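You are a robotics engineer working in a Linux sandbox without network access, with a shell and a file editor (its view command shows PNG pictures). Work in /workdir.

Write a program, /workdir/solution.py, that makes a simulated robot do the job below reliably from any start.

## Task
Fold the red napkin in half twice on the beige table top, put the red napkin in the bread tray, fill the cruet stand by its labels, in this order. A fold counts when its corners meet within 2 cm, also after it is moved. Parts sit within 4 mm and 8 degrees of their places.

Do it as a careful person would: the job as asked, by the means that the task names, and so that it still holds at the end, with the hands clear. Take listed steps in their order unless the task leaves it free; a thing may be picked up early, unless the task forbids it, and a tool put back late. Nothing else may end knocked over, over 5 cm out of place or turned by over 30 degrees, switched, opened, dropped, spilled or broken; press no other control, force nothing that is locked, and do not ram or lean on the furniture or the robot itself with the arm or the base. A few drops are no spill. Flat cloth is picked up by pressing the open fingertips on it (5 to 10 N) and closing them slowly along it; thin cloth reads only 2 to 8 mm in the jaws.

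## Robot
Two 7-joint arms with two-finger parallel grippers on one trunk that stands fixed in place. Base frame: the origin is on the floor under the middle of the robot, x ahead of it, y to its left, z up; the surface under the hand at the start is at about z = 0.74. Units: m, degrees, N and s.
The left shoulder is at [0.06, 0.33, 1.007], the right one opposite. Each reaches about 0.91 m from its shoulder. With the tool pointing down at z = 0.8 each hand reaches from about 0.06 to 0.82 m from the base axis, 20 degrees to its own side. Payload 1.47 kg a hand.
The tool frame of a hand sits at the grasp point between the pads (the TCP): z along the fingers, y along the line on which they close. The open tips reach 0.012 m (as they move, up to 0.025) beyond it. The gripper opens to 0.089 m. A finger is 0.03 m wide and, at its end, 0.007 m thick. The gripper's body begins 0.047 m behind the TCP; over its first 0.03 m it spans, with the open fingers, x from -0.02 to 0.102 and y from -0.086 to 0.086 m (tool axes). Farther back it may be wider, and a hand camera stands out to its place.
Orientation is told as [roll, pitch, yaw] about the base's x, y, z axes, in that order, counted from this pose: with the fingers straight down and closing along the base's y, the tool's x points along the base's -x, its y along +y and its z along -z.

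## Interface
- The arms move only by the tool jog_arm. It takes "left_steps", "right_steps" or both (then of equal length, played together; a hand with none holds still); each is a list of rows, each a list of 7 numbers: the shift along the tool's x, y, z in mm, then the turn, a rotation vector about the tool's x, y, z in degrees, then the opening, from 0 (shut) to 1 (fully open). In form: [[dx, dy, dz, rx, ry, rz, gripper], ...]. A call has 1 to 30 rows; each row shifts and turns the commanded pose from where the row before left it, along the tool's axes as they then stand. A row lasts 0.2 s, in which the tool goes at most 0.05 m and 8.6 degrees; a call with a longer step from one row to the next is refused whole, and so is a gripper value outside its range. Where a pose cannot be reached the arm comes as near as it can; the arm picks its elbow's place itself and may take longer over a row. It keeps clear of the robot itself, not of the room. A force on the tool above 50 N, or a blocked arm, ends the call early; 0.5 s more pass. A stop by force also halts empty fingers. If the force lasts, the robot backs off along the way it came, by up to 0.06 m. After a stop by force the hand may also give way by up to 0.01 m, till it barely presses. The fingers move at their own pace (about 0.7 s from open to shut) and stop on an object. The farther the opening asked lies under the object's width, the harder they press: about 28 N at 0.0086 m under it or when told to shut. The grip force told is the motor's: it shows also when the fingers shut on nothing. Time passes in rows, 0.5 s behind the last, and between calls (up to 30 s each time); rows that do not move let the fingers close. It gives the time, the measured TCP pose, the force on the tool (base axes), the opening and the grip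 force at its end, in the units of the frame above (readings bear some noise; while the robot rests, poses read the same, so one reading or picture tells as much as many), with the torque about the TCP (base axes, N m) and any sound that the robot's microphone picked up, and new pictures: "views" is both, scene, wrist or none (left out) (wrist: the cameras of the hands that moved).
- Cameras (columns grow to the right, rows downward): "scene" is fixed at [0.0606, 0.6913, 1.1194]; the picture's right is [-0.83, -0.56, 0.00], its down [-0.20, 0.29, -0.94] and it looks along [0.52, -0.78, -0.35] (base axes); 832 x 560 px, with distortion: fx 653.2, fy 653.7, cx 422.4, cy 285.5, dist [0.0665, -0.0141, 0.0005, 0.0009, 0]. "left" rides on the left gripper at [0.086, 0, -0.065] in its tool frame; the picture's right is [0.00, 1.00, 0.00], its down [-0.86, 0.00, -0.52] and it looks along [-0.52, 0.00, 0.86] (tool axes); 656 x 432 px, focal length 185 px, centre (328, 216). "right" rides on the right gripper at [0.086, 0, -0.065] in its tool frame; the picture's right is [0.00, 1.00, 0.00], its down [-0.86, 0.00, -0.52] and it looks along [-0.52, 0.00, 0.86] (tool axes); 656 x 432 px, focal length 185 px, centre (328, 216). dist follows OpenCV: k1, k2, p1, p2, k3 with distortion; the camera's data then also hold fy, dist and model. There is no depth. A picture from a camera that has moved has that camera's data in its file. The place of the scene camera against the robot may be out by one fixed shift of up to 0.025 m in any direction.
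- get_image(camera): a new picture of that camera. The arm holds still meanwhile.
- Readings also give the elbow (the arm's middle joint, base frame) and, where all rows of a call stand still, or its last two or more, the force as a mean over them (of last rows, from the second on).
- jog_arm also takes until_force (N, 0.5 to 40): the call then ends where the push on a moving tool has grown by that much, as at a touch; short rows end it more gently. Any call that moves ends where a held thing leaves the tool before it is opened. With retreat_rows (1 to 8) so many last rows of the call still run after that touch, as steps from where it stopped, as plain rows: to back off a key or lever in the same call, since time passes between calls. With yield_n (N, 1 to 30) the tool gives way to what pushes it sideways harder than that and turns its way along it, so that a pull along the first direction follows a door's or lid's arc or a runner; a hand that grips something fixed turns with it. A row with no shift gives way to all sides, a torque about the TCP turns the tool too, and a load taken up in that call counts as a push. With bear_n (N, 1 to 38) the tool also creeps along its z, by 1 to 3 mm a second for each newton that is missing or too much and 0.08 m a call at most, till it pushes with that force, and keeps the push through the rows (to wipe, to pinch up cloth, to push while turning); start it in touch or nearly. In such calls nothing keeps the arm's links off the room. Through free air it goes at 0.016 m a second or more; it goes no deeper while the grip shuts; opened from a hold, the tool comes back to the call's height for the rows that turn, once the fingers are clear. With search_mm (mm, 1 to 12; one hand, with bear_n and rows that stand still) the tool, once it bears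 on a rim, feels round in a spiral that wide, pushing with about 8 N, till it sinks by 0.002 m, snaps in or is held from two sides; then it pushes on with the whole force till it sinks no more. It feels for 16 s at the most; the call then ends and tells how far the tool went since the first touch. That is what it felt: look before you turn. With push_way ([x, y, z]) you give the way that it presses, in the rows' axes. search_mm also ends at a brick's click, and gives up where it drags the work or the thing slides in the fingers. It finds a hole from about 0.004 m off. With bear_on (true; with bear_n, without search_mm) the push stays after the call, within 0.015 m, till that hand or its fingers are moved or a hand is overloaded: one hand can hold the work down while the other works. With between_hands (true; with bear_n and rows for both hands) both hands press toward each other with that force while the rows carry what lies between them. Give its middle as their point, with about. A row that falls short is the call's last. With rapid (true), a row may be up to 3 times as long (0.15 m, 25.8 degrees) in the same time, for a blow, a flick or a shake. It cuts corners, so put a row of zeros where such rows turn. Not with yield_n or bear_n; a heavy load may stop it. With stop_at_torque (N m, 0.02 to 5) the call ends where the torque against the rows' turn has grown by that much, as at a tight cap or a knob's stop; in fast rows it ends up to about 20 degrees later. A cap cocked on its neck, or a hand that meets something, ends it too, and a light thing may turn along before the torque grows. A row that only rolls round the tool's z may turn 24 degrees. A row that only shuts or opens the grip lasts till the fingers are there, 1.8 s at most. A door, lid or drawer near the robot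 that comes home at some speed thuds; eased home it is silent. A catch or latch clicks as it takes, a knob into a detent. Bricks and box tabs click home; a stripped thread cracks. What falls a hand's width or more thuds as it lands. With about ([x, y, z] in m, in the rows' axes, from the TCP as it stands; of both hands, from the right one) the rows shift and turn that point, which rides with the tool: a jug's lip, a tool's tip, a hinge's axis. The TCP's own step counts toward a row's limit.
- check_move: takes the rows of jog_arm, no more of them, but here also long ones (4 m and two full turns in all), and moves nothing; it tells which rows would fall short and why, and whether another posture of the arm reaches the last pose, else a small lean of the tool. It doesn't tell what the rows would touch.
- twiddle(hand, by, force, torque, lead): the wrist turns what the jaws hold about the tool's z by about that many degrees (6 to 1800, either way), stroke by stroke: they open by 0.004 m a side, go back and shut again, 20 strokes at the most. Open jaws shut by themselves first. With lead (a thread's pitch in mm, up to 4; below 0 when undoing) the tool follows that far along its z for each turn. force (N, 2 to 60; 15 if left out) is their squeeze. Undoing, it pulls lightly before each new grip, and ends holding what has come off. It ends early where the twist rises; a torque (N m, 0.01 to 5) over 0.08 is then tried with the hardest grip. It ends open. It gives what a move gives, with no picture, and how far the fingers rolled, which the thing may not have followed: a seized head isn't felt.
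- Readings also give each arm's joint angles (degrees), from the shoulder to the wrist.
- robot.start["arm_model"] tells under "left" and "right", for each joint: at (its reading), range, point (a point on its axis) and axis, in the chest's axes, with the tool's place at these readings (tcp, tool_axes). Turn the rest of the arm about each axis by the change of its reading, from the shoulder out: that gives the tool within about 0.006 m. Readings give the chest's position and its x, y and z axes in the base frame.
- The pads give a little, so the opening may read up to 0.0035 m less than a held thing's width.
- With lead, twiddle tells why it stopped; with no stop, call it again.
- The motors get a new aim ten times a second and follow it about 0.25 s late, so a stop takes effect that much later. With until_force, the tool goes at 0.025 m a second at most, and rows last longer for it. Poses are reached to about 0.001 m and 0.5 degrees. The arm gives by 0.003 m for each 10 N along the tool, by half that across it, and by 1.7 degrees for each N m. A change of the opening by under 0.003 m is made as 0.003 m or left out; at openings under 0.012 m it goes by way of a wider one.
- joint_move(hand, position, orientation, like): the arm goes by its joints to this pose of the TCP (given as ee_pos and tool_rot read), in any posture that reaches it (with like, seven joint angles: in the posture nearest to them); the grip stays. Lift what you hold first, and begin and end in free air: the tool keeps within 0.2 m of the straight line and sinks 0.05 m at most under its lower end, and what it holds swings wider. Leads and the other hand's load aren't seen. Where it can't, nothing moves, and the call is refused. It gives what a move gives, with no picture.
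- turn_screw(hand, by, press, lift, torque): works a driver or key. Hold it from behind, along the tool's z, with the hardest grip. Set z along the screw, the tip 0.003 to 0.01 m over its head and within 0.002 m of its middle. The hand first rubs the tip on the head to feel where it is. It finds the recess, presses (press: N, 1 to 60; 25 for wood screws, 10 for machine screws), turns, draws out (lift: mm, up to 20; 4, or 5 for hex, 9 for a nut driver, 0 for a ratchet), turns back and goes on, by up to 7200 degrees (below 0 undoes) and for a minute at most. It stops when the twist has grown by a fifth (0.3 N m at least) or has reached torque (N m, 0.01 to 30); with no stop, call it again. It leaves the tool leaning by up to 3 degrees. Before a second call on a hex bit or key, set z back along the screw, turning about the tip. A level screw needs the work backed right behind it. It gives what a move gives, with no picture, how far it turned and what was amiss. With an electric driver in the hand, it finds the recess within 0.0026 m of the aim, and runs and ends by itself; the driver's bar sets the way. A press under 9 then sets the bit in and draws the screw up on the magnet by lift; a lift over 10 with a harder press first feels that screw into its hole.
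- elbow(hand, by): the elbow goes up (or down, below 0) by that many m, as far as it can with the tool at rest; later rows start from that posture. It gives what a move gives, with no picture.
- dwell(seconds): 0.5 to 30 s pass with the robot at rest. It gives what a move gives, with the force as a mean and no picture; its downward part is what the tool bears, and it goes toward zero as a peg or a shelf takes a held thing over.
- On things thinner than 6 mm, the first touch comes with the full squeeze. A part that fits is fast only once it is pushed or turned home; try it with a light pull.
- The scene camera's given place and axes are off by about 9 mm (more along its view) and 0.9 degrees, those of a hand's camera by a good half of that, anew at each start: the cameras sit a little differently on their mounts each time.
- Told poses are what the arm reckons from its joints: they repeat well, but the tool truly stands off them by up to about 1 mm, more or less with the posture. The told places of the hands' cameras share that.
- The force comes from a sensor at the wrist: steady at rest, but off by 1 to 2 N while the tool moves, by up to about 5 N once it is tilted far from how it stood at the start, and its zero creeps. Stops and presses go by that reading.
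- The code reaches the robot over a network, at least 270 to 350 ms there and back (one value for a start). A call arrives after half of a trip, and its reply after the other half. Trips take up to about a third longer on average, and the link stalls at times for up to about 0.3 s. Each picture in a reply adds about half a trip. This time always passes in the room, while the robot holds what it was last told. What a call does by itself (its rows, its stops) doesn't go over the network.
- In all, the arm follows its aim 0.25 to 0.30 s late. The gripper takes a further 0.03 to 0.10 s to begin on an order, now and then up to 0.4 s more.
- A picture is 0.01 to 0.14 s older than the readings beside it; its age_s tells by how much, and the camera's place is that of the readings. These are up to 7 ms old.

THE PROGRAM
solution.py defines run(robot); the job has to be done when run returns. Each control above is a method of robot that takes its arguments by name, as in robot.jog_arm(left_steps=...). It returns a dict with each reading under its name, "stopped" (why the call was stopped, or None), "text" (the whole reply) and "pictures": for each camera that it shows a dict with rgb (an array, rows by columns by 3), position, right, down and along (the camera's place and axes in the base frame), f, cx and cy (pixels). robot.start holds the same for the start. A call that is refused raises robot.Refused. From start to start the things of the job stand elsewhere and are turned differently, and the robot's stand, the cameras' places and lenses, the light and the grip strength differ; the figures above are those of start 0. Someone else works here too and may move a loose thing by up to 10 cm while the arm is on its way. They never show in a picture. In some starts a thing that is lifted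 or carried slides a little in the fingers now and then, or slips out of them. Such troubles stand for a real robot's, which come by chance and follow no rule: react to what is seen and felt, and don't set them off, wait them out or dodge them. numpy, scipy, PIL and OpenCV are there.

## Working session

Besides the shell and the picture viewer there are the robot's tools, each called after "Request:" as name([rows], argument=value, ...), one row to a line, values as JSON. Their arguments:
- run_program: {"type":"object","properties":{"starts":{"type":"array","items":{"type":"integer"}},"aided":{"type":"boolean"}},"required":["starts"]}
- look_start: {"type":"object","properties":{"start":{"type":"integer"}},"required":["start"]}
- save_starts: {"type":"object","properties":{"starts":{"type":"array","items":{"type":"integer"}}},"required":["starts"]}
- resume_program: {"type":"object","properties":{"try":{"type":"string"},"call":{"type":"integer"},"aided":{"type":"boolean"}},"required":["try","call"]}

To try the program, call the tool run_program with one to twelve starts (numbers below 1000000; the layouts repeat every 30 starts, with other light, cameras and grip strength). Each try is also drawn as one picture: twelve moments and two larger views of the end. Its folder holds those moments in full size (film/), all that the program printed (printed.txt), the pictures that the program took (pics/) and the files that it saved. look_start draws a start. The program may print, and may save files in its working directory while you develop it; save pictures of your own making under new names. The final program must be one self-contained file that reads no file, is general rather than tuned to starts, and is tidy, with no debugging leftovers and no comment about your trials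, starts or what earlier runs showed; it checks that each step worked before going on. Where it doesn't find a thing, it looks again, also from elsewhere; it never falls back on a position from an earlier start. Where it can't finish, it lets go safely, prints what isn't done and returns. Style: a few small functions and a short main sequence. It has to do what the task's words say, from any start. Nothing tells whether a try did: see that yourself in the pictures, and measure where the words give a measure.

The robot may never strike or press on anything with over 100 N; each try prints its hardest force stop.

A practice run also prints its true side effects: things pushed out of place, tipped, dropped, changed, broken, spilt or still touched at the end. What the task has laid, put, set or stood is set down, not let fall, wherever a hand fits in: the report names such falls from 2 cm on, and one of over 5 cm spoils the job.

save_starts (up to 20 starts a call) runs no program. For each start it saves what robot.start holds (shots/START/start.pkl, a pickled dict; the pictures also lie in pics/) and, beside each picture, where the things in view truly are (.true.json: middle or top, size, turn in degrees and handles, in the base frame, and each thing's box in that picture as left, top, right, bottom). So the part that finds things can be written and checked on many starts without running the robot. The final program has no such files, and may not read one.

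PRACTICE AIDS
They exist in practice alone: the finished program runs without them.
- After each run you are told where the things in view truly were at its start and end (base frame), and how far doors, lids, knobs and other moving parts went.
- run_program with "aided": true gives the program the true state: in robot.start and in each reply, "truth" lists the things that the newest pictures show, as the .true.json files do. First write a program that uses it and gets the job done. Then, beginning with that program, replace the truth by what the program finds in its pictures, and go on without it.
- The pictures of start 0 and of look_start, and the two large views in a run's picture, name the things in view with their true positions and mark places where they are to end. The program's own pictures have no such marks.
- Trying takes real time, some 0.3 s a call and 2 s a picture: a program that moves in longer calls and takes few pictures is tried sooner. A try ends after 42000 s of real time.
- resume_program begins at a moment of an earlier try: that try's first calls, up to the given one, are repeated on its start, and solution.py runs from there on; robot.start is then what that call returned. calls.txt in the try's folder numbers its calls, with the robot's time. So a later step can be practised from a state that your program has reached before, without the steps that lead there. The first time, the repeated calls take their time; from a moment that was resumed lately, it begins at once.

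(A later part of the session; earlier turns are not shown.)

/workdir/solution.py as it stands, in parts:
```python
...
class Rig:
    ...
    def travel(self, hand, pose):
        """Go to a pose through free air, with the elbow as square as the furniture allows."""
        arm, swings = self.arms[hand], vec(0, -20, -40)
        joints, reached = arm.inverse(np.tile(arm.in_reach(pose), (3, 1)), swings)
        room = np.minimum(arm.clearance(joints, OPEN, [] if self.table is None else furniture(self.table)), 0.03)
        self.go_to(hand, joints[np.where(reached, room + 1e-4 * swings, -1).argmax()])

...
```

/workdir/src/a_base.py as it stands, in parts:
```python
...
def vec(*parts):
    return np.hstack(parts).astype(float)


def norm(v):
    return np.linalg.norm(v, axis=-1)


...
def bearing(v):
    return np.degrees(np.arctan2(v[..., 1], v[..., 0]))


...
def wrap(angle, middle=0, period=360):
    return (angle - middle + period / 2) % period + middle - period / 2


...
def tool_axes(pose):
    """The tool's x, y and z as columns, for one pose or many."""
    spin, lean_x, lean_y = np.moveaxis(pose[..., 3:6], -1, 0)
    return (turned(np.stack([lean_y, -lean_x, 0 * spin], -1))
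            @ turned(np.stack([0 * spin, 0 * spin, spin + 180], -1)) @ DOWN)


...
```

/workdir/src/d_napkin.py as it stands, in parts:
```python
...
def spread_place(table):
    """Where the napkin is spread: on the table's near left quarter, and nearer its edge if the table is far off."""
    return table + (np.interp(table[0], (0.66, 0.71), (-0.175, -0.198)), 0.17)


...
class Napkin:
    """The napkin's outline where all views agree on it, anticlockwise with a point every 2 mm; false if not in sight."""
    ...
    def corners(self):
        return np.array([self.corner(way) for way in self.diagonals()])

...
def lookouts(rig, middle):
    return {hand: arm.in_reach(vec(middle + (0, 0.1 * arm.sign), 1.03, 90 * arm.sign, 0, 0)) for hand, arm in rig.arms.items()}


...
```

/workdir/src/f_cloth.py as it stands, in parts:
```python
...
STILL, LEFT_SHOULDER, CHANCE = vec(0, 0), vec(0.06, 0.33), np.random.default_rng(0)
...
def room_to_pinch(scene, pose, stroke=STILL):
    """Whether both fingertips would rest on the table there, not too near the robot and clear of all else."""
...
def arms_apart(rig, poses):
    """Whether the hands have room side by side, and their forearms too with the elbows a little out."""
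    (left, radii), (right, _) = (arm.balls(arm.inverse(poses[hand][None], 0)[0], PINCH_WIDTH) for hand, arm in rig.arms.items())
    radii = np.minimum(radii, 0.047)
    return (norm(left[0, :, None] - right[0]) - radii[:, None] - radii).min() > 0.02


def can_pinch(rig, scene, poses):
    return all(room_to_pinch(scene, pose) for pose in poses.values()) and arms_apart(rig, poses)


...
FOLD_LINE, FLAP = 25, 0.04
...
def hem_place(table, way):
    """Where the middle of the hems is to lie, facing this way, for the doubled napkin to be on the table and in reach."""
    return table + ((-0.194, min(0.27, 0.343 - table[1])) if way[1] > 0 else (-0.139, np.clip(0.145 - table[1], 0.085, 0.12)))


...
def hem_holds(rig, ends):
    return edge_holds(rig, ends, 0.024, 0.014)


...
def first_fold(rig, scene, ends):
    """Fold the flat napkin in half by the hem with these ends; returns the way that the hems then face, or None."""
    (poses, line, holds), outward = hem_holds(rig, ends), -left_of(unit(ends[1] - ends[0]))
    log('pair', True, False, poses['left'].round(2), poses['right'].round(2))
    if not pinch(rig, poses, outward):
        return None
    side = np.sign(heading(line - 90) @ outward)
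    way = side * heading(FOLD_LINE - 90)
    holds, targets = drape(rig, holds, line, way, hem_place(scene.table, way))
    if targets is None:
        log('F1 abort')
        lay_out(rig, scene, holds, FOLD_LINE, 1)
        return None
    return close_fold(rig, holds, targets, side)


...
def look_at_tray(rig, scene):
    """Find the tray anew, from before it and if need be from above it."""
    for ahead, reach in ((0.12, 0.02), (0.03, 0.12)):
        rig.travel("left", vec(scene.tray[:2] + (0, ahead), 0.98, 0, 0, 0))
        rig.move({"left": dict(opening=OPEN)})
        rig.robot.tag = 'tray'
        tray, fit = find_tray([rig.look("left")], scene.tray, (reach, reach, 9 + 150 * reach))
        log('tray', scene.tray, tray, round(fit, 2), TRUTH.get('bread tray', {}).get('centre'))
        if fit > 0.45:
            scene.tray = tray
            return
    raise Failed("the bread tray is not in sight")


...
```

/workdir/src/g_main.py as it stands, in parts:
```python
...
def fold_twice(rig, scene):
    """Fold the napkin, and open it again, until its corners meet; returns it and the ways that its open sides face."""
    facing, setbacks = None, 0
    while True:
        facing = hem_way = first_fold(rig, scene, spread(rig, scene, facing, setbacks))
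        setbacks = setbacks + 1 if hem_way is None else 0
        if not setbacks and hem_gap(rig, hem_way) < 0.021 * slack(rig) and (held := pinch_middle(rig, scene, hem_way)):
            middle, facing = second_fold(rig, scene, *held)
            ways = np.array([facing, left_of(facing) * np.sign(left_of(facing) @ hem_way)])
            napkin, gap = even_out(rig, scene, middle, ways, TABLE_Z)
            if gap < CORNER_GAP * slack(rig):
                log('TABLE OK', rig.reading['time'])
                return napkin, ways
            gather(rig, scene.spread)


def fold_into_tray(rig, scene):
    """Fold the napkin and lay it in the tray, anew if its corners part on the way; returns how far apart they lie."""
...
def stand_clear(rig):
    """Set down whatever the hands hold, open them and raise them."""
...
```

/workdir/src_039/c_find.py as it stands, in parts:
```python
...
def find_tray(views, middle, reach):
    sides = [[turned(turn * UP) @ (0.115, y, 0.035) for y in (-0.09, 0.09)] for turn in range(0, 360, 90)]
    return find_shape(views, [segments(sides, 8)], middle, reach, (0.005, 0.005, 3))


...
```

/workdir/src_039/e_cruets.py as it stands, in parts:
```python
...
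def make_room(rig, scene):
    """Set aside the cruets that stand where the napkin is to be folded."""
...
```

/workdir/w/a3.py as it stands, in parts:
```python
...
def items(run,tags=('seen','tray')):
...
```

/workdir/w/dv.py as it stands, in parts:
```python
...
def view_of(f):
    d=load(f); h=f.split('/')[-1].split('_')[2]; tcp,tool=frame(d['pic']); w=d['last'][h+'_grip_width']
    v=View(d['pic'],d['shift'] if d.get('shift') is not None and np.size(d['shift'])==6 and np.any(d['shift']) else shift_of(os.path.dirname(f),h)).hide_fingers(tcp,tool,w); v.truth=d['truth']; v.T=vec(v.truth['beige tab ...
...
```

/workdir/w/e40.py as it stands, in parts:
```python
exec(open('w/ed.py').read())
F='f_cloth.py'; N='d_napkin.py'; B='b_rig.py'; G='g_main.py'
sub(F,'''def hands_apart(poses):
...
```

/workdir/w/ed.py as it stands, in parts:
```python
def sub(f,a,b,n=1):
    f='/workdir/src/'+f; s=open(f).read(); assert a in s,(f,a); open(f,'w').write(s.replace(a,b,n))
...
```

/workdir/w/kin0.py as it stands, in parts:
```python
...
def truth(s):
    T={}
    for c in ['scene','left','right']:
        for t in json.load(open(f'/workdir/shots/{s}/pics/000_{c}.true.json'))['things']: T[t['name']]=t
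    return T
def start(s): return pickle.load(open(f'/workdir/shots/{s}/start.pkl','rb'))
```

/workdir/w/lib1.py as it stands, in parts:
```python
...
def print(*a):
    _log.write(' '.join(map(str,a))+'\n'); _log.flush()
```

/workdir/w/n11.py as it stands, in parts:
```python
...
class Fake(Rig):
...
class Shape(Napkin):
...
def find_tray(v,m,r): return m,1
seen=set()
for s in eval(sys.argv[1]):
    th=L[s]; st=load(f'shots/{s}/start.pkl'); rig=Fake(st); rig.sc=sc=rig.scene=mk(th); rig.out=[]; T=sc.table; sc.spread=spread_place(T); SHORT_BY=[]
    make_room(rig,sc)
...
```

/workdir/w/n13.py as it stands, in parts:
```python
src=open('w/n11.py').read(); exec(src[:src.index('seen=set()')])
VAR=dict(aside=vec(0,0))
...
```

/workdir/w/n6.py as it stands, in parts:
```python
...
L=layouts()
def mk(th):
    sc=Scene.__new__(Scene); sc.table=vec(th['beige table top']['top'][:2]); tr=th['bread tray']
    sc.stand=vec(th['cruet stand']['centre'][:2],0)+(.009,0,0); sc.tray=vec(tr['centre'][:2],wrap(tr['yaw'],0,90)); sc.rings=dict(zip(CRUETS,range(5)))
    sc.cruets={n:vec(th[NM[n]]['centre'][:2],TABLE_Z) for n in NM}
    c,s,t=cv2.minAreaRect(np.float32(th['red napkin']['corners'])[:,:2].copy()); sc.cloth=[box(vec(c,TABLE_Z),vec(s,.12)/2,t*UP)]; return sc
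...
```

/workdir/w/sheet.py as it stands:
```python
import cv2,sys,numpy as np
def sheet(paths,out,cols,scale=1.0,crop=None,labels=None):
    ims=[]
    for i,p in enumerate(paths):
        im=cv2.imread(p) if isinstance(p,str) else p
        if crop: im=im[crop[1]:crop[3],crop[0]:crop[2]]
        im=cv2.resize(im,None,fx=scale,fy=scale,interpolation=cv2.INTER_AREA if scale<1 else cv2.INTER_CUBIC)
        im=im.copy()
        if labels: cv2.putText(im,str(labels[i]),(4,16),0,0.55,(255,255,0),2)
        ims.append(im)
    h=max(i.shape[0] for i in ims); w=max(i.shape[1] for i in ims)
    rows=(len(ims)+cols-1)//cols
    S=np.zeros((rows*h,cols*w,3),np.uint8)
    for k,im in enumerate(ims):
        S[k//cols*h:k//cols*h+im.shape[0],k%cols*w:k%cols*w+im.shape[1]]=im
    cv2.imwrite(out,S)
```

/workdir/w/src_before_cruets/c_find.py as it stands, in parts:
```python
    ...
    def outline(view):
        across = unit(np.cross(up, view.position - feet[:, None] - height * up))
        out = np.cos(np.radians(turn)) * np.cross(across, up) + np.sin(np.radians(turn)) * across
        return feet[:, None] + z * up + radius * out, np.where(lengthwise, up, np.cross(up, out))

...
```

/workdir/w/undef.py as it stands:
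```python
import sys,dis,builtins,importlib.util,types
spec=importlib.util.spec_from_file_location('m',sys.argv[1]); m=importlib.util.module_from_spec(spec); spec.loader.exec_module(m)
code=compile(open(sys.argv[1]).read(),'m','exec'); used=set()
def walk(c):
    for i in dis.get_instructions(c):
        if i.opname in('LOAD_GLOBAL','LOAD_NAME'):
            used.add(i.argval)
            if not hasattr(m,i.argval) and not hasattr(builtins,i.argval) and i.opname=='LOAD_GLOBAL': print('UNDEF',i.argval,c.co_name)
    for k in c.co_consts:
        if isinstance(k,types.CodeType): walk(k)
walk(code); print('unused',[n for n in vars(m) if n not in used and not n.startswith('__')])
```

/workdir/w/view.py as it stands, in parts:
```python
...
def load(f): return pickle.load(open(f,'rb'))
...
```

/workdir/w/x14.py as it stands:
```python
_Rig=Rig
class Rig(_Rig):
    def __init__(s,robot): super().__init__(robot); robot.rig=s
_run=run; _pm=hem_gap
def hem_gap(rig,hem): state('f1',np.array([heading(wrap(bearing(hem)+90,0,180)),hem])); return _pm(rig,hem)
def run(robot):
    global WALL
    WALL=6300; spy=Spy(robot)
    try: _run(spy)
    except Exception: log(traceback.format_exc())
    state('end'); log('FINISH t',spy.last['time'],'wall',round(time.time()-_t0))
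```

```bash
cd /workdir; grep -h "^tray" runs/03[6-9]*/log.txt | sed 's/RISE.*//' | awk '{print $NF}' | cut -c1-4 | sort | uniq -c | tr '\n' ' '; echo
cat > w/s1.py <<'E'
exec(open('/workdir/w/dv.py').read())
n=0
for f in sorted(glob.glob('runs/03[89]*/shot_*slid.pkl'))[:10]:
    v=view_of(f); t=v.truth['bread tray']; c=vec(t['centre'][:2],wrap(t['turn'],0,90))
    t0=time.time(); a,fa=find_tray([v],c+(.008,-.005,3),(.02,.02,12)); t1=time.time(); b,fb=find_tray([v],c+(.06,-.05,10),(.12,.12,27))
    print(v.name,((a-c)*(1e3,1e3,1)).round(),round(fa,2),((b-c)*(1e3,1e3,1)).round(),round(fb,2),round(t1-t0,1),round(time.time()-t1,1))
    w,fw=find_tray([v],c+(.07,.06,3),(.02,.02,12)); print('   off',round(fw,2))
n=Napkin([v],vec(3,3)); print(bool(n),n.area,n.outline.shape)
E
python3 w/s1.py
```

```text
      2 0.76       1 0.77       4 0.78       7 0.79       3 0.80       4 0.81       3 0.82       7 0.83       7 0.84      12 0.85       5 0.86       1 0.87 Traceback (most recent call last):
  File "/workdir/w/s1.py", line 4, in <module>
    v=view_of(f); t=v.truth['bread tray']; c=vec(t['centre'][:2],wrap(t['turn'],0,90))
                                                                      ~^^^^^^^^
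KeyError: 'turn'
```

```bash
cd /workdir; cat > w/n14.py <<'E'
src=open('w/n11.py').read(); exec(src[:src.index('seen=set()')])
def free_corners(*a): return None,1
for s in eval(sys.argv[1]):
    th=L[s]; st=load(f'shots/{s}/start.pkl'); rig=Fake(st); rig.sc=sc=rig.scene=mk(th); rig.out=[]; T=sc.table; sc.spread=spread_place(T); SHORT_BY=[]
    make_room(rig,sc); out=[]
    for turn in (0,-12,12):
      for off in ((0,0),(0,-.04),(.03,.0),(-.03,0)):
        sq=Shape(spread_place(T)+off,.322,.322,turn)
        out.append(''.join(str(E) if can_pinch(rig,sc,hem_holds(rig,sq.corners()[[E,E-3]])[0]) else '-' for E in (3,1,0)))
    print(s,T,*out)
    AFTER=sq=Shape(spread_place(T),.322,.322,0)
    for E in (3,1,0):
        rig.p=lookouts(rig,spread_place(T)); e=sq.corners()[[E,E-3]]
        if not can_pinch(rig,sc,hem_holds(rig,e)[0]): continue
        rig.bad=[]; first_fold(rig,sc,e)
        if rig.bad: print('    ',E,len(rig.bad),*(rig.bad[0] if rig.bad else ()))
E
timeout 550 python3 w/n14.py "[13,11,23,2,0,1,15,5,17,22]"
```

```text
13 [0.56 0.  ] -1- -1- --- -1- --- -1- --0 -1- --- --- --- ---
     1 5 l unlevel [0.26, 0.32, 0.77, 90.0, -8.0, 0.28]
11 [ 0.61 -0.05] 310 310 3-- -10 -10 310 -10 -1- --- 3-- 3-- --0
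23 [0.61 0.  ] -10 310 3-- -10 -10 310 -10 -1- --- --- 3-- --0
     1 2 l [-0.32, 0.32, 0.77, 90.0, 0.0, 0.0] q [175.0, 22.0, 92.0] e15 c11 11
     0 2 l [-0.32, 0.32, 0.77, 90.0, 0.0, 0.0] q [175.0, 22.0, 92.0] e15 c11 11
2 [0.61 0.05] -10 -1- 3-- -10 -10 3-0 -10 -1- --- --- --- ---
     1 1 l [-0.32, 0.32, 0.77, 90.0, 0.0, 0.0] q [175.0, 22.0, 80.0] e7 c10 11
     0 1 l [-0.32, 0.32, 0.77, 90.0, 0.0, 0.0] q [175.0, 22.0, 80.0] e7 c10 11
0 [ 0.66 -0.05] 310 310 3-- 310 -10 31- -10 -1- 3-- 3-- 3-- --0
1 [0.66 0.  ] 310 310 3-- 310 -10 31- -10 -1- 3-- 3-- 3-- --0
15 [0.66 0.05] 310 310 3-- 310 -10 31- -10 -1- 3-- 3-- 3-- --0
5 [ 0.71 -0.05] 310 3-0 310 -1- -1- --- -10 -1- --0 -1- 3-- --0
17 [0.71 0.05] 310 310 310 -1- -1- -1- -10 -1- --0 -1- 3-- --0
22 [0.71 0.1 ] 31- -1- 31- -1- --- --- --0 --- --- --- --- ---
```

```bash
cd /workdir; cat > w/n15.py <<'E'
src=open('w/n11.py').read(); exec(src[:src.index('seen=set()')])
def why(rig,sc,poses):
    for h,pose in poses.items():
        if abs(tool_axes(pose)[2, 1]) >= 0.08: return 'u'
        if not( pose[0] > sc.table[0] - 0.36 and pose[1] < sc.table[1] + 0.345): return 'e'
        if pose[0]<.24 or norm(pose[:2]-LEFT_SHOULDER)<.243: return 'n'
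        if not room_to_pinch(sc,pose): return 'o'
    return '+' if arms_apart(rig,poses) else 'A'
for s in eval(sys.argv[1]):
    th=L[s]; st=load(f'shots/{s}/start.pkl'); rig=Fake(st); rig.sc=sc=rig.scene=mk(th); rig.out=[]; T=sc.table; sc.spread=spread_place(T); SHORT_BY=[]
    make_room(rig,sc); out=[]
    for turn in (0,-12,12):
      for off in ((0,0),(0,-.04),(.03,.0),(-.03,0)):
        sq=Shape(spread_place(T)+off,.322,.322,turn)
        out.append(''.join(why(rig,sc,hem_holds(rig,sq.corners()[[E,E-3]])[0]) for E in (3,1,0)))
    print(s,T,*out)
E
timeout 550 python3 w/n15.py "[13,11,23,2,0,1,15,5,17,22]"; python3 - <<'E'
import pickle,glob
d=pickle.load(open(glob.glob('/workdir/runs/039_start881/shot_235*')[0],'rb')); print(d['truth']['bread tray'])
E
```

```text
13 [0.56 0.  ] u+n n+n noo u+n eon n+n oo+ e+e uoo noo noo uon
11 [ 0.61 -0.05] +++ +++ +oo n++ o++ +++ o++ o+e noo +oo +oo eo+
23 [0.61 0.  ] n++ +++ +oo n++ o++ +++ o++ n+e noo noo +oo eo+
2 [0.61 0.05] n++ n+o +oo n++ o++ +o+ o++ o+e noo noo noo uoo
0 [ 0.66 -0.05] +++ +++ +oo +++ o++ ++o o++ o+e +oo +oo +oo eo+
1 [0.66 0.  ] +++ +++ +oo +++ o++ ++o o++ o+e +oo +oo +oo eo+
15 [0.66 0.05] +++ +++ +oo +++ o++ ++o o++ o+e +oo +oo +oo eo+
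5 [ 0.71 -0.05] +++ +o+ +++ e+e o+e eoe o++ o+e eo+ e+o +oo eo+
17 [0.71 0.05] +++ +++ +++ e+e o+e e+e o++ o+e eo+ e+o +oo eo+
22 [0.71 0.1 ] ++o o+o ++o e+e ooe eoe oo+ ooe eoo euo ooo eoo
{'name': 'bread tray', 'centre': [0.442, -0.247, 0.757], 'size': [0.235, 0.235, 0.035], 'yaw': -100.0, 'tilt': 0, 'foot_top_z': [0.74, 0.775]}
```

```bash
cd /workdir; sed -i "s/t\['turn'\]/t['yaw']/" w/s1.py; python3 w/s1.py; python3 w/t1.py 039 | cut -c1-330
```

```text
840_151_left_slid [ 2. -1.  0.] 0.85 [ 2. -1. -0.] 0.85 0.0 0.3
   off 0.24
840_419_left_slid [ 2. -1.  0.] 0.84 [ 2. -1. -0.] 0.84 0.0 0.3
   off 0.24
841_368_left_slid [4. 4. 0.] 0.85 [3. 4. 0.] 0.85 0.0 0.3
   off 0.3
851_380_left_slid [4. 1. 0.] 0.83 [4. 1. 0.] 0.83 0.0 0.3
   off 0.27
851_389_left_slid [4. 1. 0.] 0.83 [4. 1. 0.] 0.83 0.0 0.3
   off 0.27
853_511_left_slid [ 6. -2.  1.] 0.8 [ 6. -2.  1.] 0.8 0.0 0.3
   off 0.34
856_172_left_slid [-1.  3. -1.] 0.84 [ 2.  3. -0.] 0.86 0.0 0.3
   off 0.28
865_361_left_slid [2. 0. 0.] 0.84 [3. 0. 1.] 0.83 0.0 0.3
   off 0.25
867_180_left_slid [5. 2. 0.] 0.85 [5. 2. 0.] 0.85 0.0 0.3
   off 0.32
870_211_left_slid [ 1.  2. -0.] 0.85 [ 1.  2. -0.] 0.85 0.0 0.3
   off 0.33
False 0.0 (0, 2)
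870 room@56 17 34 35 35 fetch 19 31 31 46 68 87 93 [329/9 F1(-11,5|-6,-2) h18 h4 50 L(-2,3,-20) g3/16 F2=16 g6/17 g2/19 g2/16 g5/11 g4/13 !! g3/13 g2/7
871 room@77 20 47 44 70 85 84 81 78 87 s 88 102 !! [326/8 F1(3,-1|-14,9) h7 h17 51 L(6,0,-20) g23/50 F2=50 g22/47 g20/46 g20/48 g23/23 g25/21 g21/22 g23/22 28 67 92 101 [318/9 F1(-6,21|4,-1) h3 h7 49 L(-4,2,2) 49 L(8,1,2) 49 L(15,-13,-20) g3/28 F2=28 g2/27 g4/28 g4/30
872 room@25 22 fetch 30 47 25 fetch 25 74 84 100 [311/16 X] HELD
873 room@80 17 29 29 60 43 78 63 83 90 [313/14 X] 93 s s 80 64 76 100 s 101 100 s 99 102 [319/12 F1(-3,3|-1,-3) h8 h4 51 L(9,-1,-20) g24/50 F2=50 g22/46 g10/48 g14/49 g44/44 g13/35 g5/51 g38/47
874 room@56 18 49 101 [318/8 F1(-2,-7|12,-2) h4 h9 52 50 L(-2,-2,-6) g15/18 F2=18 g11/16 g11/16 g10/14 g12/12 g6/17 g45/17 g8/12 26 36 43 53 40 54 70 HELD 17 36
875 room@56 28 61 100 [329/6 F1(2,-4|3,-3) h6 h10 50 L(-2,2,-14) g43/26 F2=26 g2/24 g6/24 g5/24 g12/19 g21/19 g14/17 g12/17 32 42 43 !! 41 65 65 69 97 !! [315/17 X] 93 93
881 room@92 20 58 101 [326/21 F1(-14,-9|43,13) h12 h4 50 48 65 101 [308/19 X] 102 s 102 [327/9 F1(0,-1|-2,-5) h6 h10 51 L(-4,1,-16) g4/14 F2=14 g4/14 g4/13 g4/14 g9/6 g9/7 g40/10 g40/9 31 31 42 42
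883 room@73 19 33 57 89 88 s s 86 89 90 85 79 86 s 88 82 81 80 102 [305/12 X] 103 [315/11 F1(-7,-1|7,-6) h5 h13 52 L(-14,0,-12) g13/35 F2=35 g15/32 g13/32 g19/34 g19/34 g18/36 !! g22/35 g21/35
884 room@76 23 !! 41 !! 74 70 102 [325/7 F1(3,0|2,-6) h5 h12 52 L(0,9,-12) g6/17 F2=17 g5/16 g4/16 g4/16 g16/16 g16/16 g41/17 g15/16 21 29 60 101 [334/2 F1(-3,-2|4,-5) h2 h13 52 L(0,2,2) 50 L(-6,1,-3) g18/19 F2=19 g16/18 g13/19 g14/19 g16/14 g11/11 g12/17 g8/10
885 room@56 19 29 28 29 63 29 28 37 84 99 [296/12 X] 91 91 91 91 92 91 91 91 91 92 92 92 91 92 91 91 92 92 91 91 91 91 91 91 91 91 92 91 91
887 room@98 17 55 104 [327/6 F1(3,0|-8,-4) h5 h4 51 51 L(3,8,-7) g15/26 F2=26 g23/19 g10/19 g9/20 g25/26 g27/27 !! g15/28 g17/29 35 34 52 28 42 72 85 87 s 83 86 s 90 88
888 room@74 19 43 50 67 69 101 [32/3 F1(-3,0|3,-6) h5 h3 51 L(-3,-2,-20) g4/24 F2=24 g3/24 g2/23 g2/23 g4/8 g4/8 g4/8 g4/7 17 20 51 89 92
```

```bash
cd /workdir; python3 - <<'E'
exec(open('w/ed.py').read())
F='f_cloth.py'
sub(F,'''    for ahead, reach in ((0.12, 0.02), (0.03, 0.12)):
        rig.travel("left", vec(scene.tray[:2] + (0, ahead), 0.98, 0, 0, 0))''','''    for ahead in (0.16, 0.03):
        rig.travel("left", vec(scene.tray[:2] + (0, ahead), 0.98, 0, 0, 0))''')
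sub(F,"(reach, reach, 9 + 150 * reach))","(0.12, 0.12, 27))")
sub(F,"        if fit > 0.45:\n            scene.tray","        if fit > 0.5:\n            scene.tray")
E
cat >> w/x14.py <<'E'
_slack=slack
def slack(rig): return 15 if time.time()-_t0>5200 else _slack(rig)
E
sed -i 's/WALL=6300/WALL=6600/' w/x14.py; ./mk.sh x14; python3 w/undef.py solution.py; cp -r src src_040; grep -n "def look_at_tray" -A14 src/f_cloth.py
```

```text
1830 solution.py
unused ['devrig', 'ROUNDS', 'TRY', 'VAR']
636:def look_at_tray(rig, scene):
637-    """Find the tray anew, from before it and if need be from above it."""
638-    for ahead in (0.16, 0.03):
639-        rig.travel("left", vec(scene.tray[:2] + (0, ahead), 0.98, 0, 0, 0))
640-        rig.move({"left": dict(opening=OPEN)})
641-        rig.robot.tag = 'tray'
642-        tray, fit = find_tray([rig.look("left")], scene.tray, (0.12, 0.12, 27))
643-        log('tray', scene.tray, tray, round(fit, 2), TRUTH.get('bread tray', {}).get('centre'))
644-        if fit > 0.5:
645-            scene.tray = tray
646-            return
647-    raise Failed("the bread tray is not in sight")
648-
649-
650-def lies_in(tray, napkin):
```

```bash
cd /workdir; cat > w/n16.py <<'E'
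src=open('w/n11.py').read(); exec(src[:src.index('seen=set()')])
def log(*a): print('   ',*a[:3]) if a[0] in('GAP','DONE x','TABLE OK','tray','F1 abort') else None
def find_tray(v,m,r): return m.copy(),1
class V:
    def sample(s,im,p): return np.ones(p.shape[:-1])
def redness(v): return None
Fake.look=lambda s,h: V()
_ff,_sf,_sl,_gf,_pt,_to=first_fold,second_fold,slide,grip_fold,put_in_tray,take_out
def first_fold(rig,sc,e):
    global AFTER
    h=_ff(rig,sc,e); AFTER=Shape(hem_place(T,h)-.08*h,.33,.16,FOLD_LINE); return h
def second_fold(*a):
    global AFTER
    m,w=_sf(*a); AFTER=Shape(m+.02*w,.16,.16,bearing(w)); SHORT_BY[:]=[(0,0),(.02,0)]; return m,w
def slide(rig,a,b,t):
    global AFTER
    _sl(rig,a,b,t); AFTER=Shape(b,.16,.16,sc.tray[2])
N=[0]
def put_in_tray(*a):
    global AFTER
    _w=Fake.width; Fake.width=lambda s,h:.008; r=_pt(*a); Fake.width=_w; AFTER=Shape(sc.tray[:2],.16,.16,sc.tray[2]); N[0]+=1
    if N[0]%2: SHORT_BY[:]=[(0,.025)]*4
    return r
def take_out(*a):
    global AFTER
    _to(*a); AFTER=Shape(spread_place(T),.322,.322,0)
def lopsided(*a): return vec(.004,.002)
def overhang(*a): return -.001
for s in eval(sys.argv[1]):
    th=L[s]; st=load(f'shots/{s}/start.pkl'); rig=Fake(st); rig.sc=sc=rig.scene=mk(th); rig.out=[]; T=sc.table; sc.spread=spread_place(T); SHORT_BY=[]
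    make_room(rig,sc); AFTER=Shape(spread_place(T),.322,.322,0)
    print(s,fold_into_tray(rig,sc)); stand_clear(rig)
    print({(b[0],str(b[1]),b[-1]) if b[1]!='unlevel' else 'u' for b in map(lambda b:tuple(map(str,b)),rig.bad)})
E
timeout 550 python3 w/n16.py "[13,0,22]" 2>&1 | cut -c1-900
```

```text
    GAP 20 [[20.0, 0.0], [20.0, 0.0], [0.0, 0.0]]
    GAP 0 [[0.0, 0.0], [0.0, 0.0], [0.0, 0.0]]
    TABLE OK 0
    tray [ 0.417 -0.212  1.   ] [ 0.417 -0.212  1.   ]
    GAP 25 [[-0.0, 25.0], [-0.0, 25.0], [0.0, 0.0]]
    GAP 25 [[-0.0, 25.0], [-0.0, 25.0], [0.0, 0.0]]
    GAP 25 [[-0.0, 25.0], [-0.0, 25.0], [0.0, 0.0]]
    GAP 25 [[-0.0, 25.0], [-0.0, 25.0], [0.0, 0.0]]
    GAP 20 [[20.0, 0.0], [20.0, 0.0], [0.0, 0.0]]
    GAP 0 [[0.0, 0.0], [0.0, 0.0], [0.0, 0.0]]
    TABLE OK 0
    tray [ 0.417 -0.212  1.   ] [ 0.417 -0.212  1.   ]
    GAP 0 [[0.0, 0.0], [0.0, 0.0], [0.0, 0.0]]
    DONE x 0 0
13 0.0
{('l', '[-0.07, -0.15, 0.77, -89.0, -9.55, -0.17]', 'e0 c126 -28'), ('l', '[-0.04, -0.2, 1.0, 91.0, 0.0, 0.0]', 'e17 c147 141'), ('l', '[-0.08, -0.15, 0.77, -89.0, -8.7, -0.15]', 'e0 c126 -29'), ('l', '[-0.09, -0.15, 0.77, -89.0, -4.21, -0.07]', 'e0 c126 -30'), ('l', '[-0.07, -0.15, 0.77, -89.0, -11.46, -0.2]', 'e0 c126 -28'), ('l', '[-0.08, -0.15, 0.77, -89.0, -9.52, -0.17]', 'e0 c126 -28'), 'u', ('l', '[-0.14, -0.26, 0.78, 1.0, 0.0, 0.0]', 'e0 c68 -25'), ('l', '[-0.08, -0.15, 0.77, -89.0, -4.77, -0.08]', 'e0 c126 -29'), ('l', '[-0.14, -0.25, 0.78, 1.0, 0.0, 0.0]', 'e0 c77 -19'), ('l', '[-0.09, -0.15, 0.77, -89.0, -2.35, -0.04]', 'e0 c126 -30'), ('l', '[-0.09, -0.15, 0.77, -89.0, -2.48, -0.04]', 'e0 c126 -30'), ('l', '[-0.08, -0.15, 0.77, -89.0, -7.51, -0.13]', 'e0 c126 -29'), ('l', '[-0.08, -0.15, 0.77, -89.0, -8.11, -0.14]', 'e0 c126 -29'), ('l', '[-0.08, -0.15, 0.8, -89.0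, -4.77, -0.
    GAP 20 [[20.0, 0.0], [20.0, 0.0], [0.0, 0.0]]
    GAP 0 [[0.0, 0.0], [0.0, 0.0], [0.0, 0.0]]
    TABLE OK 0
    tray [ 0.433 -0.25   1.   ] [ 0.433 -0.25   1.   ]
    GAP 25 [[0.0, 25.0], [0.0, 25.0], [0.0, 0.0]]
    GAP 25 [[0.0, 25.0], [0.0, 25.0], [0.0, 0.0]]
    GAP 25 [[0.0, 25.0], [0.0, 25.0], [0.0, 0.0]]
    GAP 25 [[0.0, 25.0], [0.0, 25.0], [0.0, 0.0]]
    GAP 20 [[20.0, 0.0], [20.0, 0.0], [0.0, 0.0]]
    GAP 0 [[0.0, 0.0], [0.0, 0.0], [0.0, 0.0]]
    TABLE OK 0
    tray [ 0.433 -0.25   1.   ] [ 0.433 -0.25   1.   ]
    GAP 0 [[0.0, 0.0], [0.0, 0.0], [0.0, 0.0]]
    DONE x 0 0
0 0.0
{('l', '[-0.29, -0.14, 0.77, -89.0, 4.96, 0.09]', 'e0 c141 -30'), ('l', '[-0.29, -0.14, 0.77, -89.0, 5.63, 0.1]', 'e0 c142 -29'), ('l', '[-0.3, -0.14, 0.77, -89.0, 8.65, 0.15]', 'e0 c144 -28'), ('l', '[-0.29, -0.14, 0.77, -89.0, 6.08, 0.11]', 'e0 c142 -29'), ('l', '[-0.27, -0.16, 0.78, 1.0, 0.0, 0.0]', 'e0 c174 -22'), ('l', '[-0.29, -0.14, 0.77, -89.0, 6.26, 0.11]', 'e0 c141 -30'), 'u', ('l', '[-0.23, -0.22, 0.8, 1.0, 4.0, 0.07]', 'e0 c109 -4'), ('l', '[-0.29, -0.14, 0.77, -89.0, 3.57, 0.06]', 'e0 c141 -29'), ('l', '[-0.3, -0.14, 0.77, -89.0, 4.77, 0.08]', 'e0 c143 -29'), ('l', '[-0.29, -0.14, 0.77, -89.0, 7.51, 0.13]', 'e0 c142 -29'), ('l', '[-0.29, -0.14, 0.77, -89.0, 4.69, 0.08]', 'e0 c140 -30'), ('l', '[-0.28, -0.14, 0.77, -89.0, 2.0, 0.03]', 'e0 c139 -31'), ('l', '[-0.29, -0.14, 0.77, -89.0, 2.65, 0.05]', 'e0 c140 -30'), ('l', '[-0.29, -0.14, 0.77, -89.0, 2.82, 0.05]', 'e0 c140 -30'
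    GAP 20 [[20.0, 0.0], [20.0, 0.0], [0.0, 0.0]]
    GAP 0 [[0.0, 0.0], [0.0, 0.0], [0.0, 0.0]]
    TABLE OK 0
    tray [ 0.466 -0.026  0.   ] [ 0.466 -0.026  0.   ]
    GAP 25 [[-0.0, 25.0], [-0.0, 25.0], [0.0, 0.0]]
    GAP 25 [[-0.0, 25.0], [-0.0, 25.0], [0.0, 0.0]]
    GAP 25 [[-0.0, 25.0], [-0.0, 25.0], [0.0, 0.0]]
    GAP 25 [[-0.0, 25.0], [-0.0, 25.0], [0.0, 0.0]]
    GAP 20 [[20.0, 0.0], [20.0, 0.0], [0.0, 0.0]]
    GAP 0 [[0.0, 0.0], [0.0, 0.0], [0.0, 0.0]]
    TABLE OK 0
    tray [ 0.466 -0.026  0.   ] [ 0.466 -0.026  0.   ]
    GAP 0 [[0.0, 0.0], [0.0, 0.0], [0.0, 0.0]]
    DONE x 0 0
22 0.0
{('l', '[-0.3, -0.07, 0.77, 90.0, 4.43, -0.0]', 'e0 c267 -30'), ('l', '[-0.31, -0.07, 0.77, 90.0, 7.14, -0.0]', 'e0 c270 -29'), ('l', '[-0.31, -0.07, 0.77, 90.0, 7.75, -0.0]', 'e0 c271 -29'), ('l', '[-0.31, -0.07, 0.77, 90.0, 8.65, -0.0]', 'e0 c272 -28'), ('l', '[-0.31, -0.07, 0.8, 90.0, 9.55, -0.0]', 'e0 c273 -6'), ('l', '[-0.31, -0.07, 0.77, 90.0, 3.88, -0.0]', 'e0 c268 -29'), 'u', ('l', '[-0.24, -0.17, 0.79, 0.0, 0.0, 0.0]', 'e0 c163 -14'), ('l', '[-0.24, -0.17, 0.78, 0.0, 0.0, 0.0]', 'e0 c163 -19'), ('l', '[-0.3, -0.07, 0.77, 90.0, 2.21, -0.0]', 'e0 c266 -30'), ('l', '[-0.29, -0.08, 0.78, 0.0, 0.0, 0.0]', 'e0 c250 -22'), ('l', '[-0.3, -0.07, 0.77, 90.0, 2.11, -0.0]', 'e0 c266 -30'), ('l', '[-0.31, -0.07, 0.77, 90.0, 4.77, -0.0]', 'e0 c269 -29'), ('l', '[-0.3, -0.07, 0.77, 90.0, 5.3, -0.0]', 'e0 c268 -29'), ('l', '[-0.31, -0.07, 0.77, 90.0, 8.7, -0.0]', 'e0 c271 -29'), ('l', '[-0.3, -
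```

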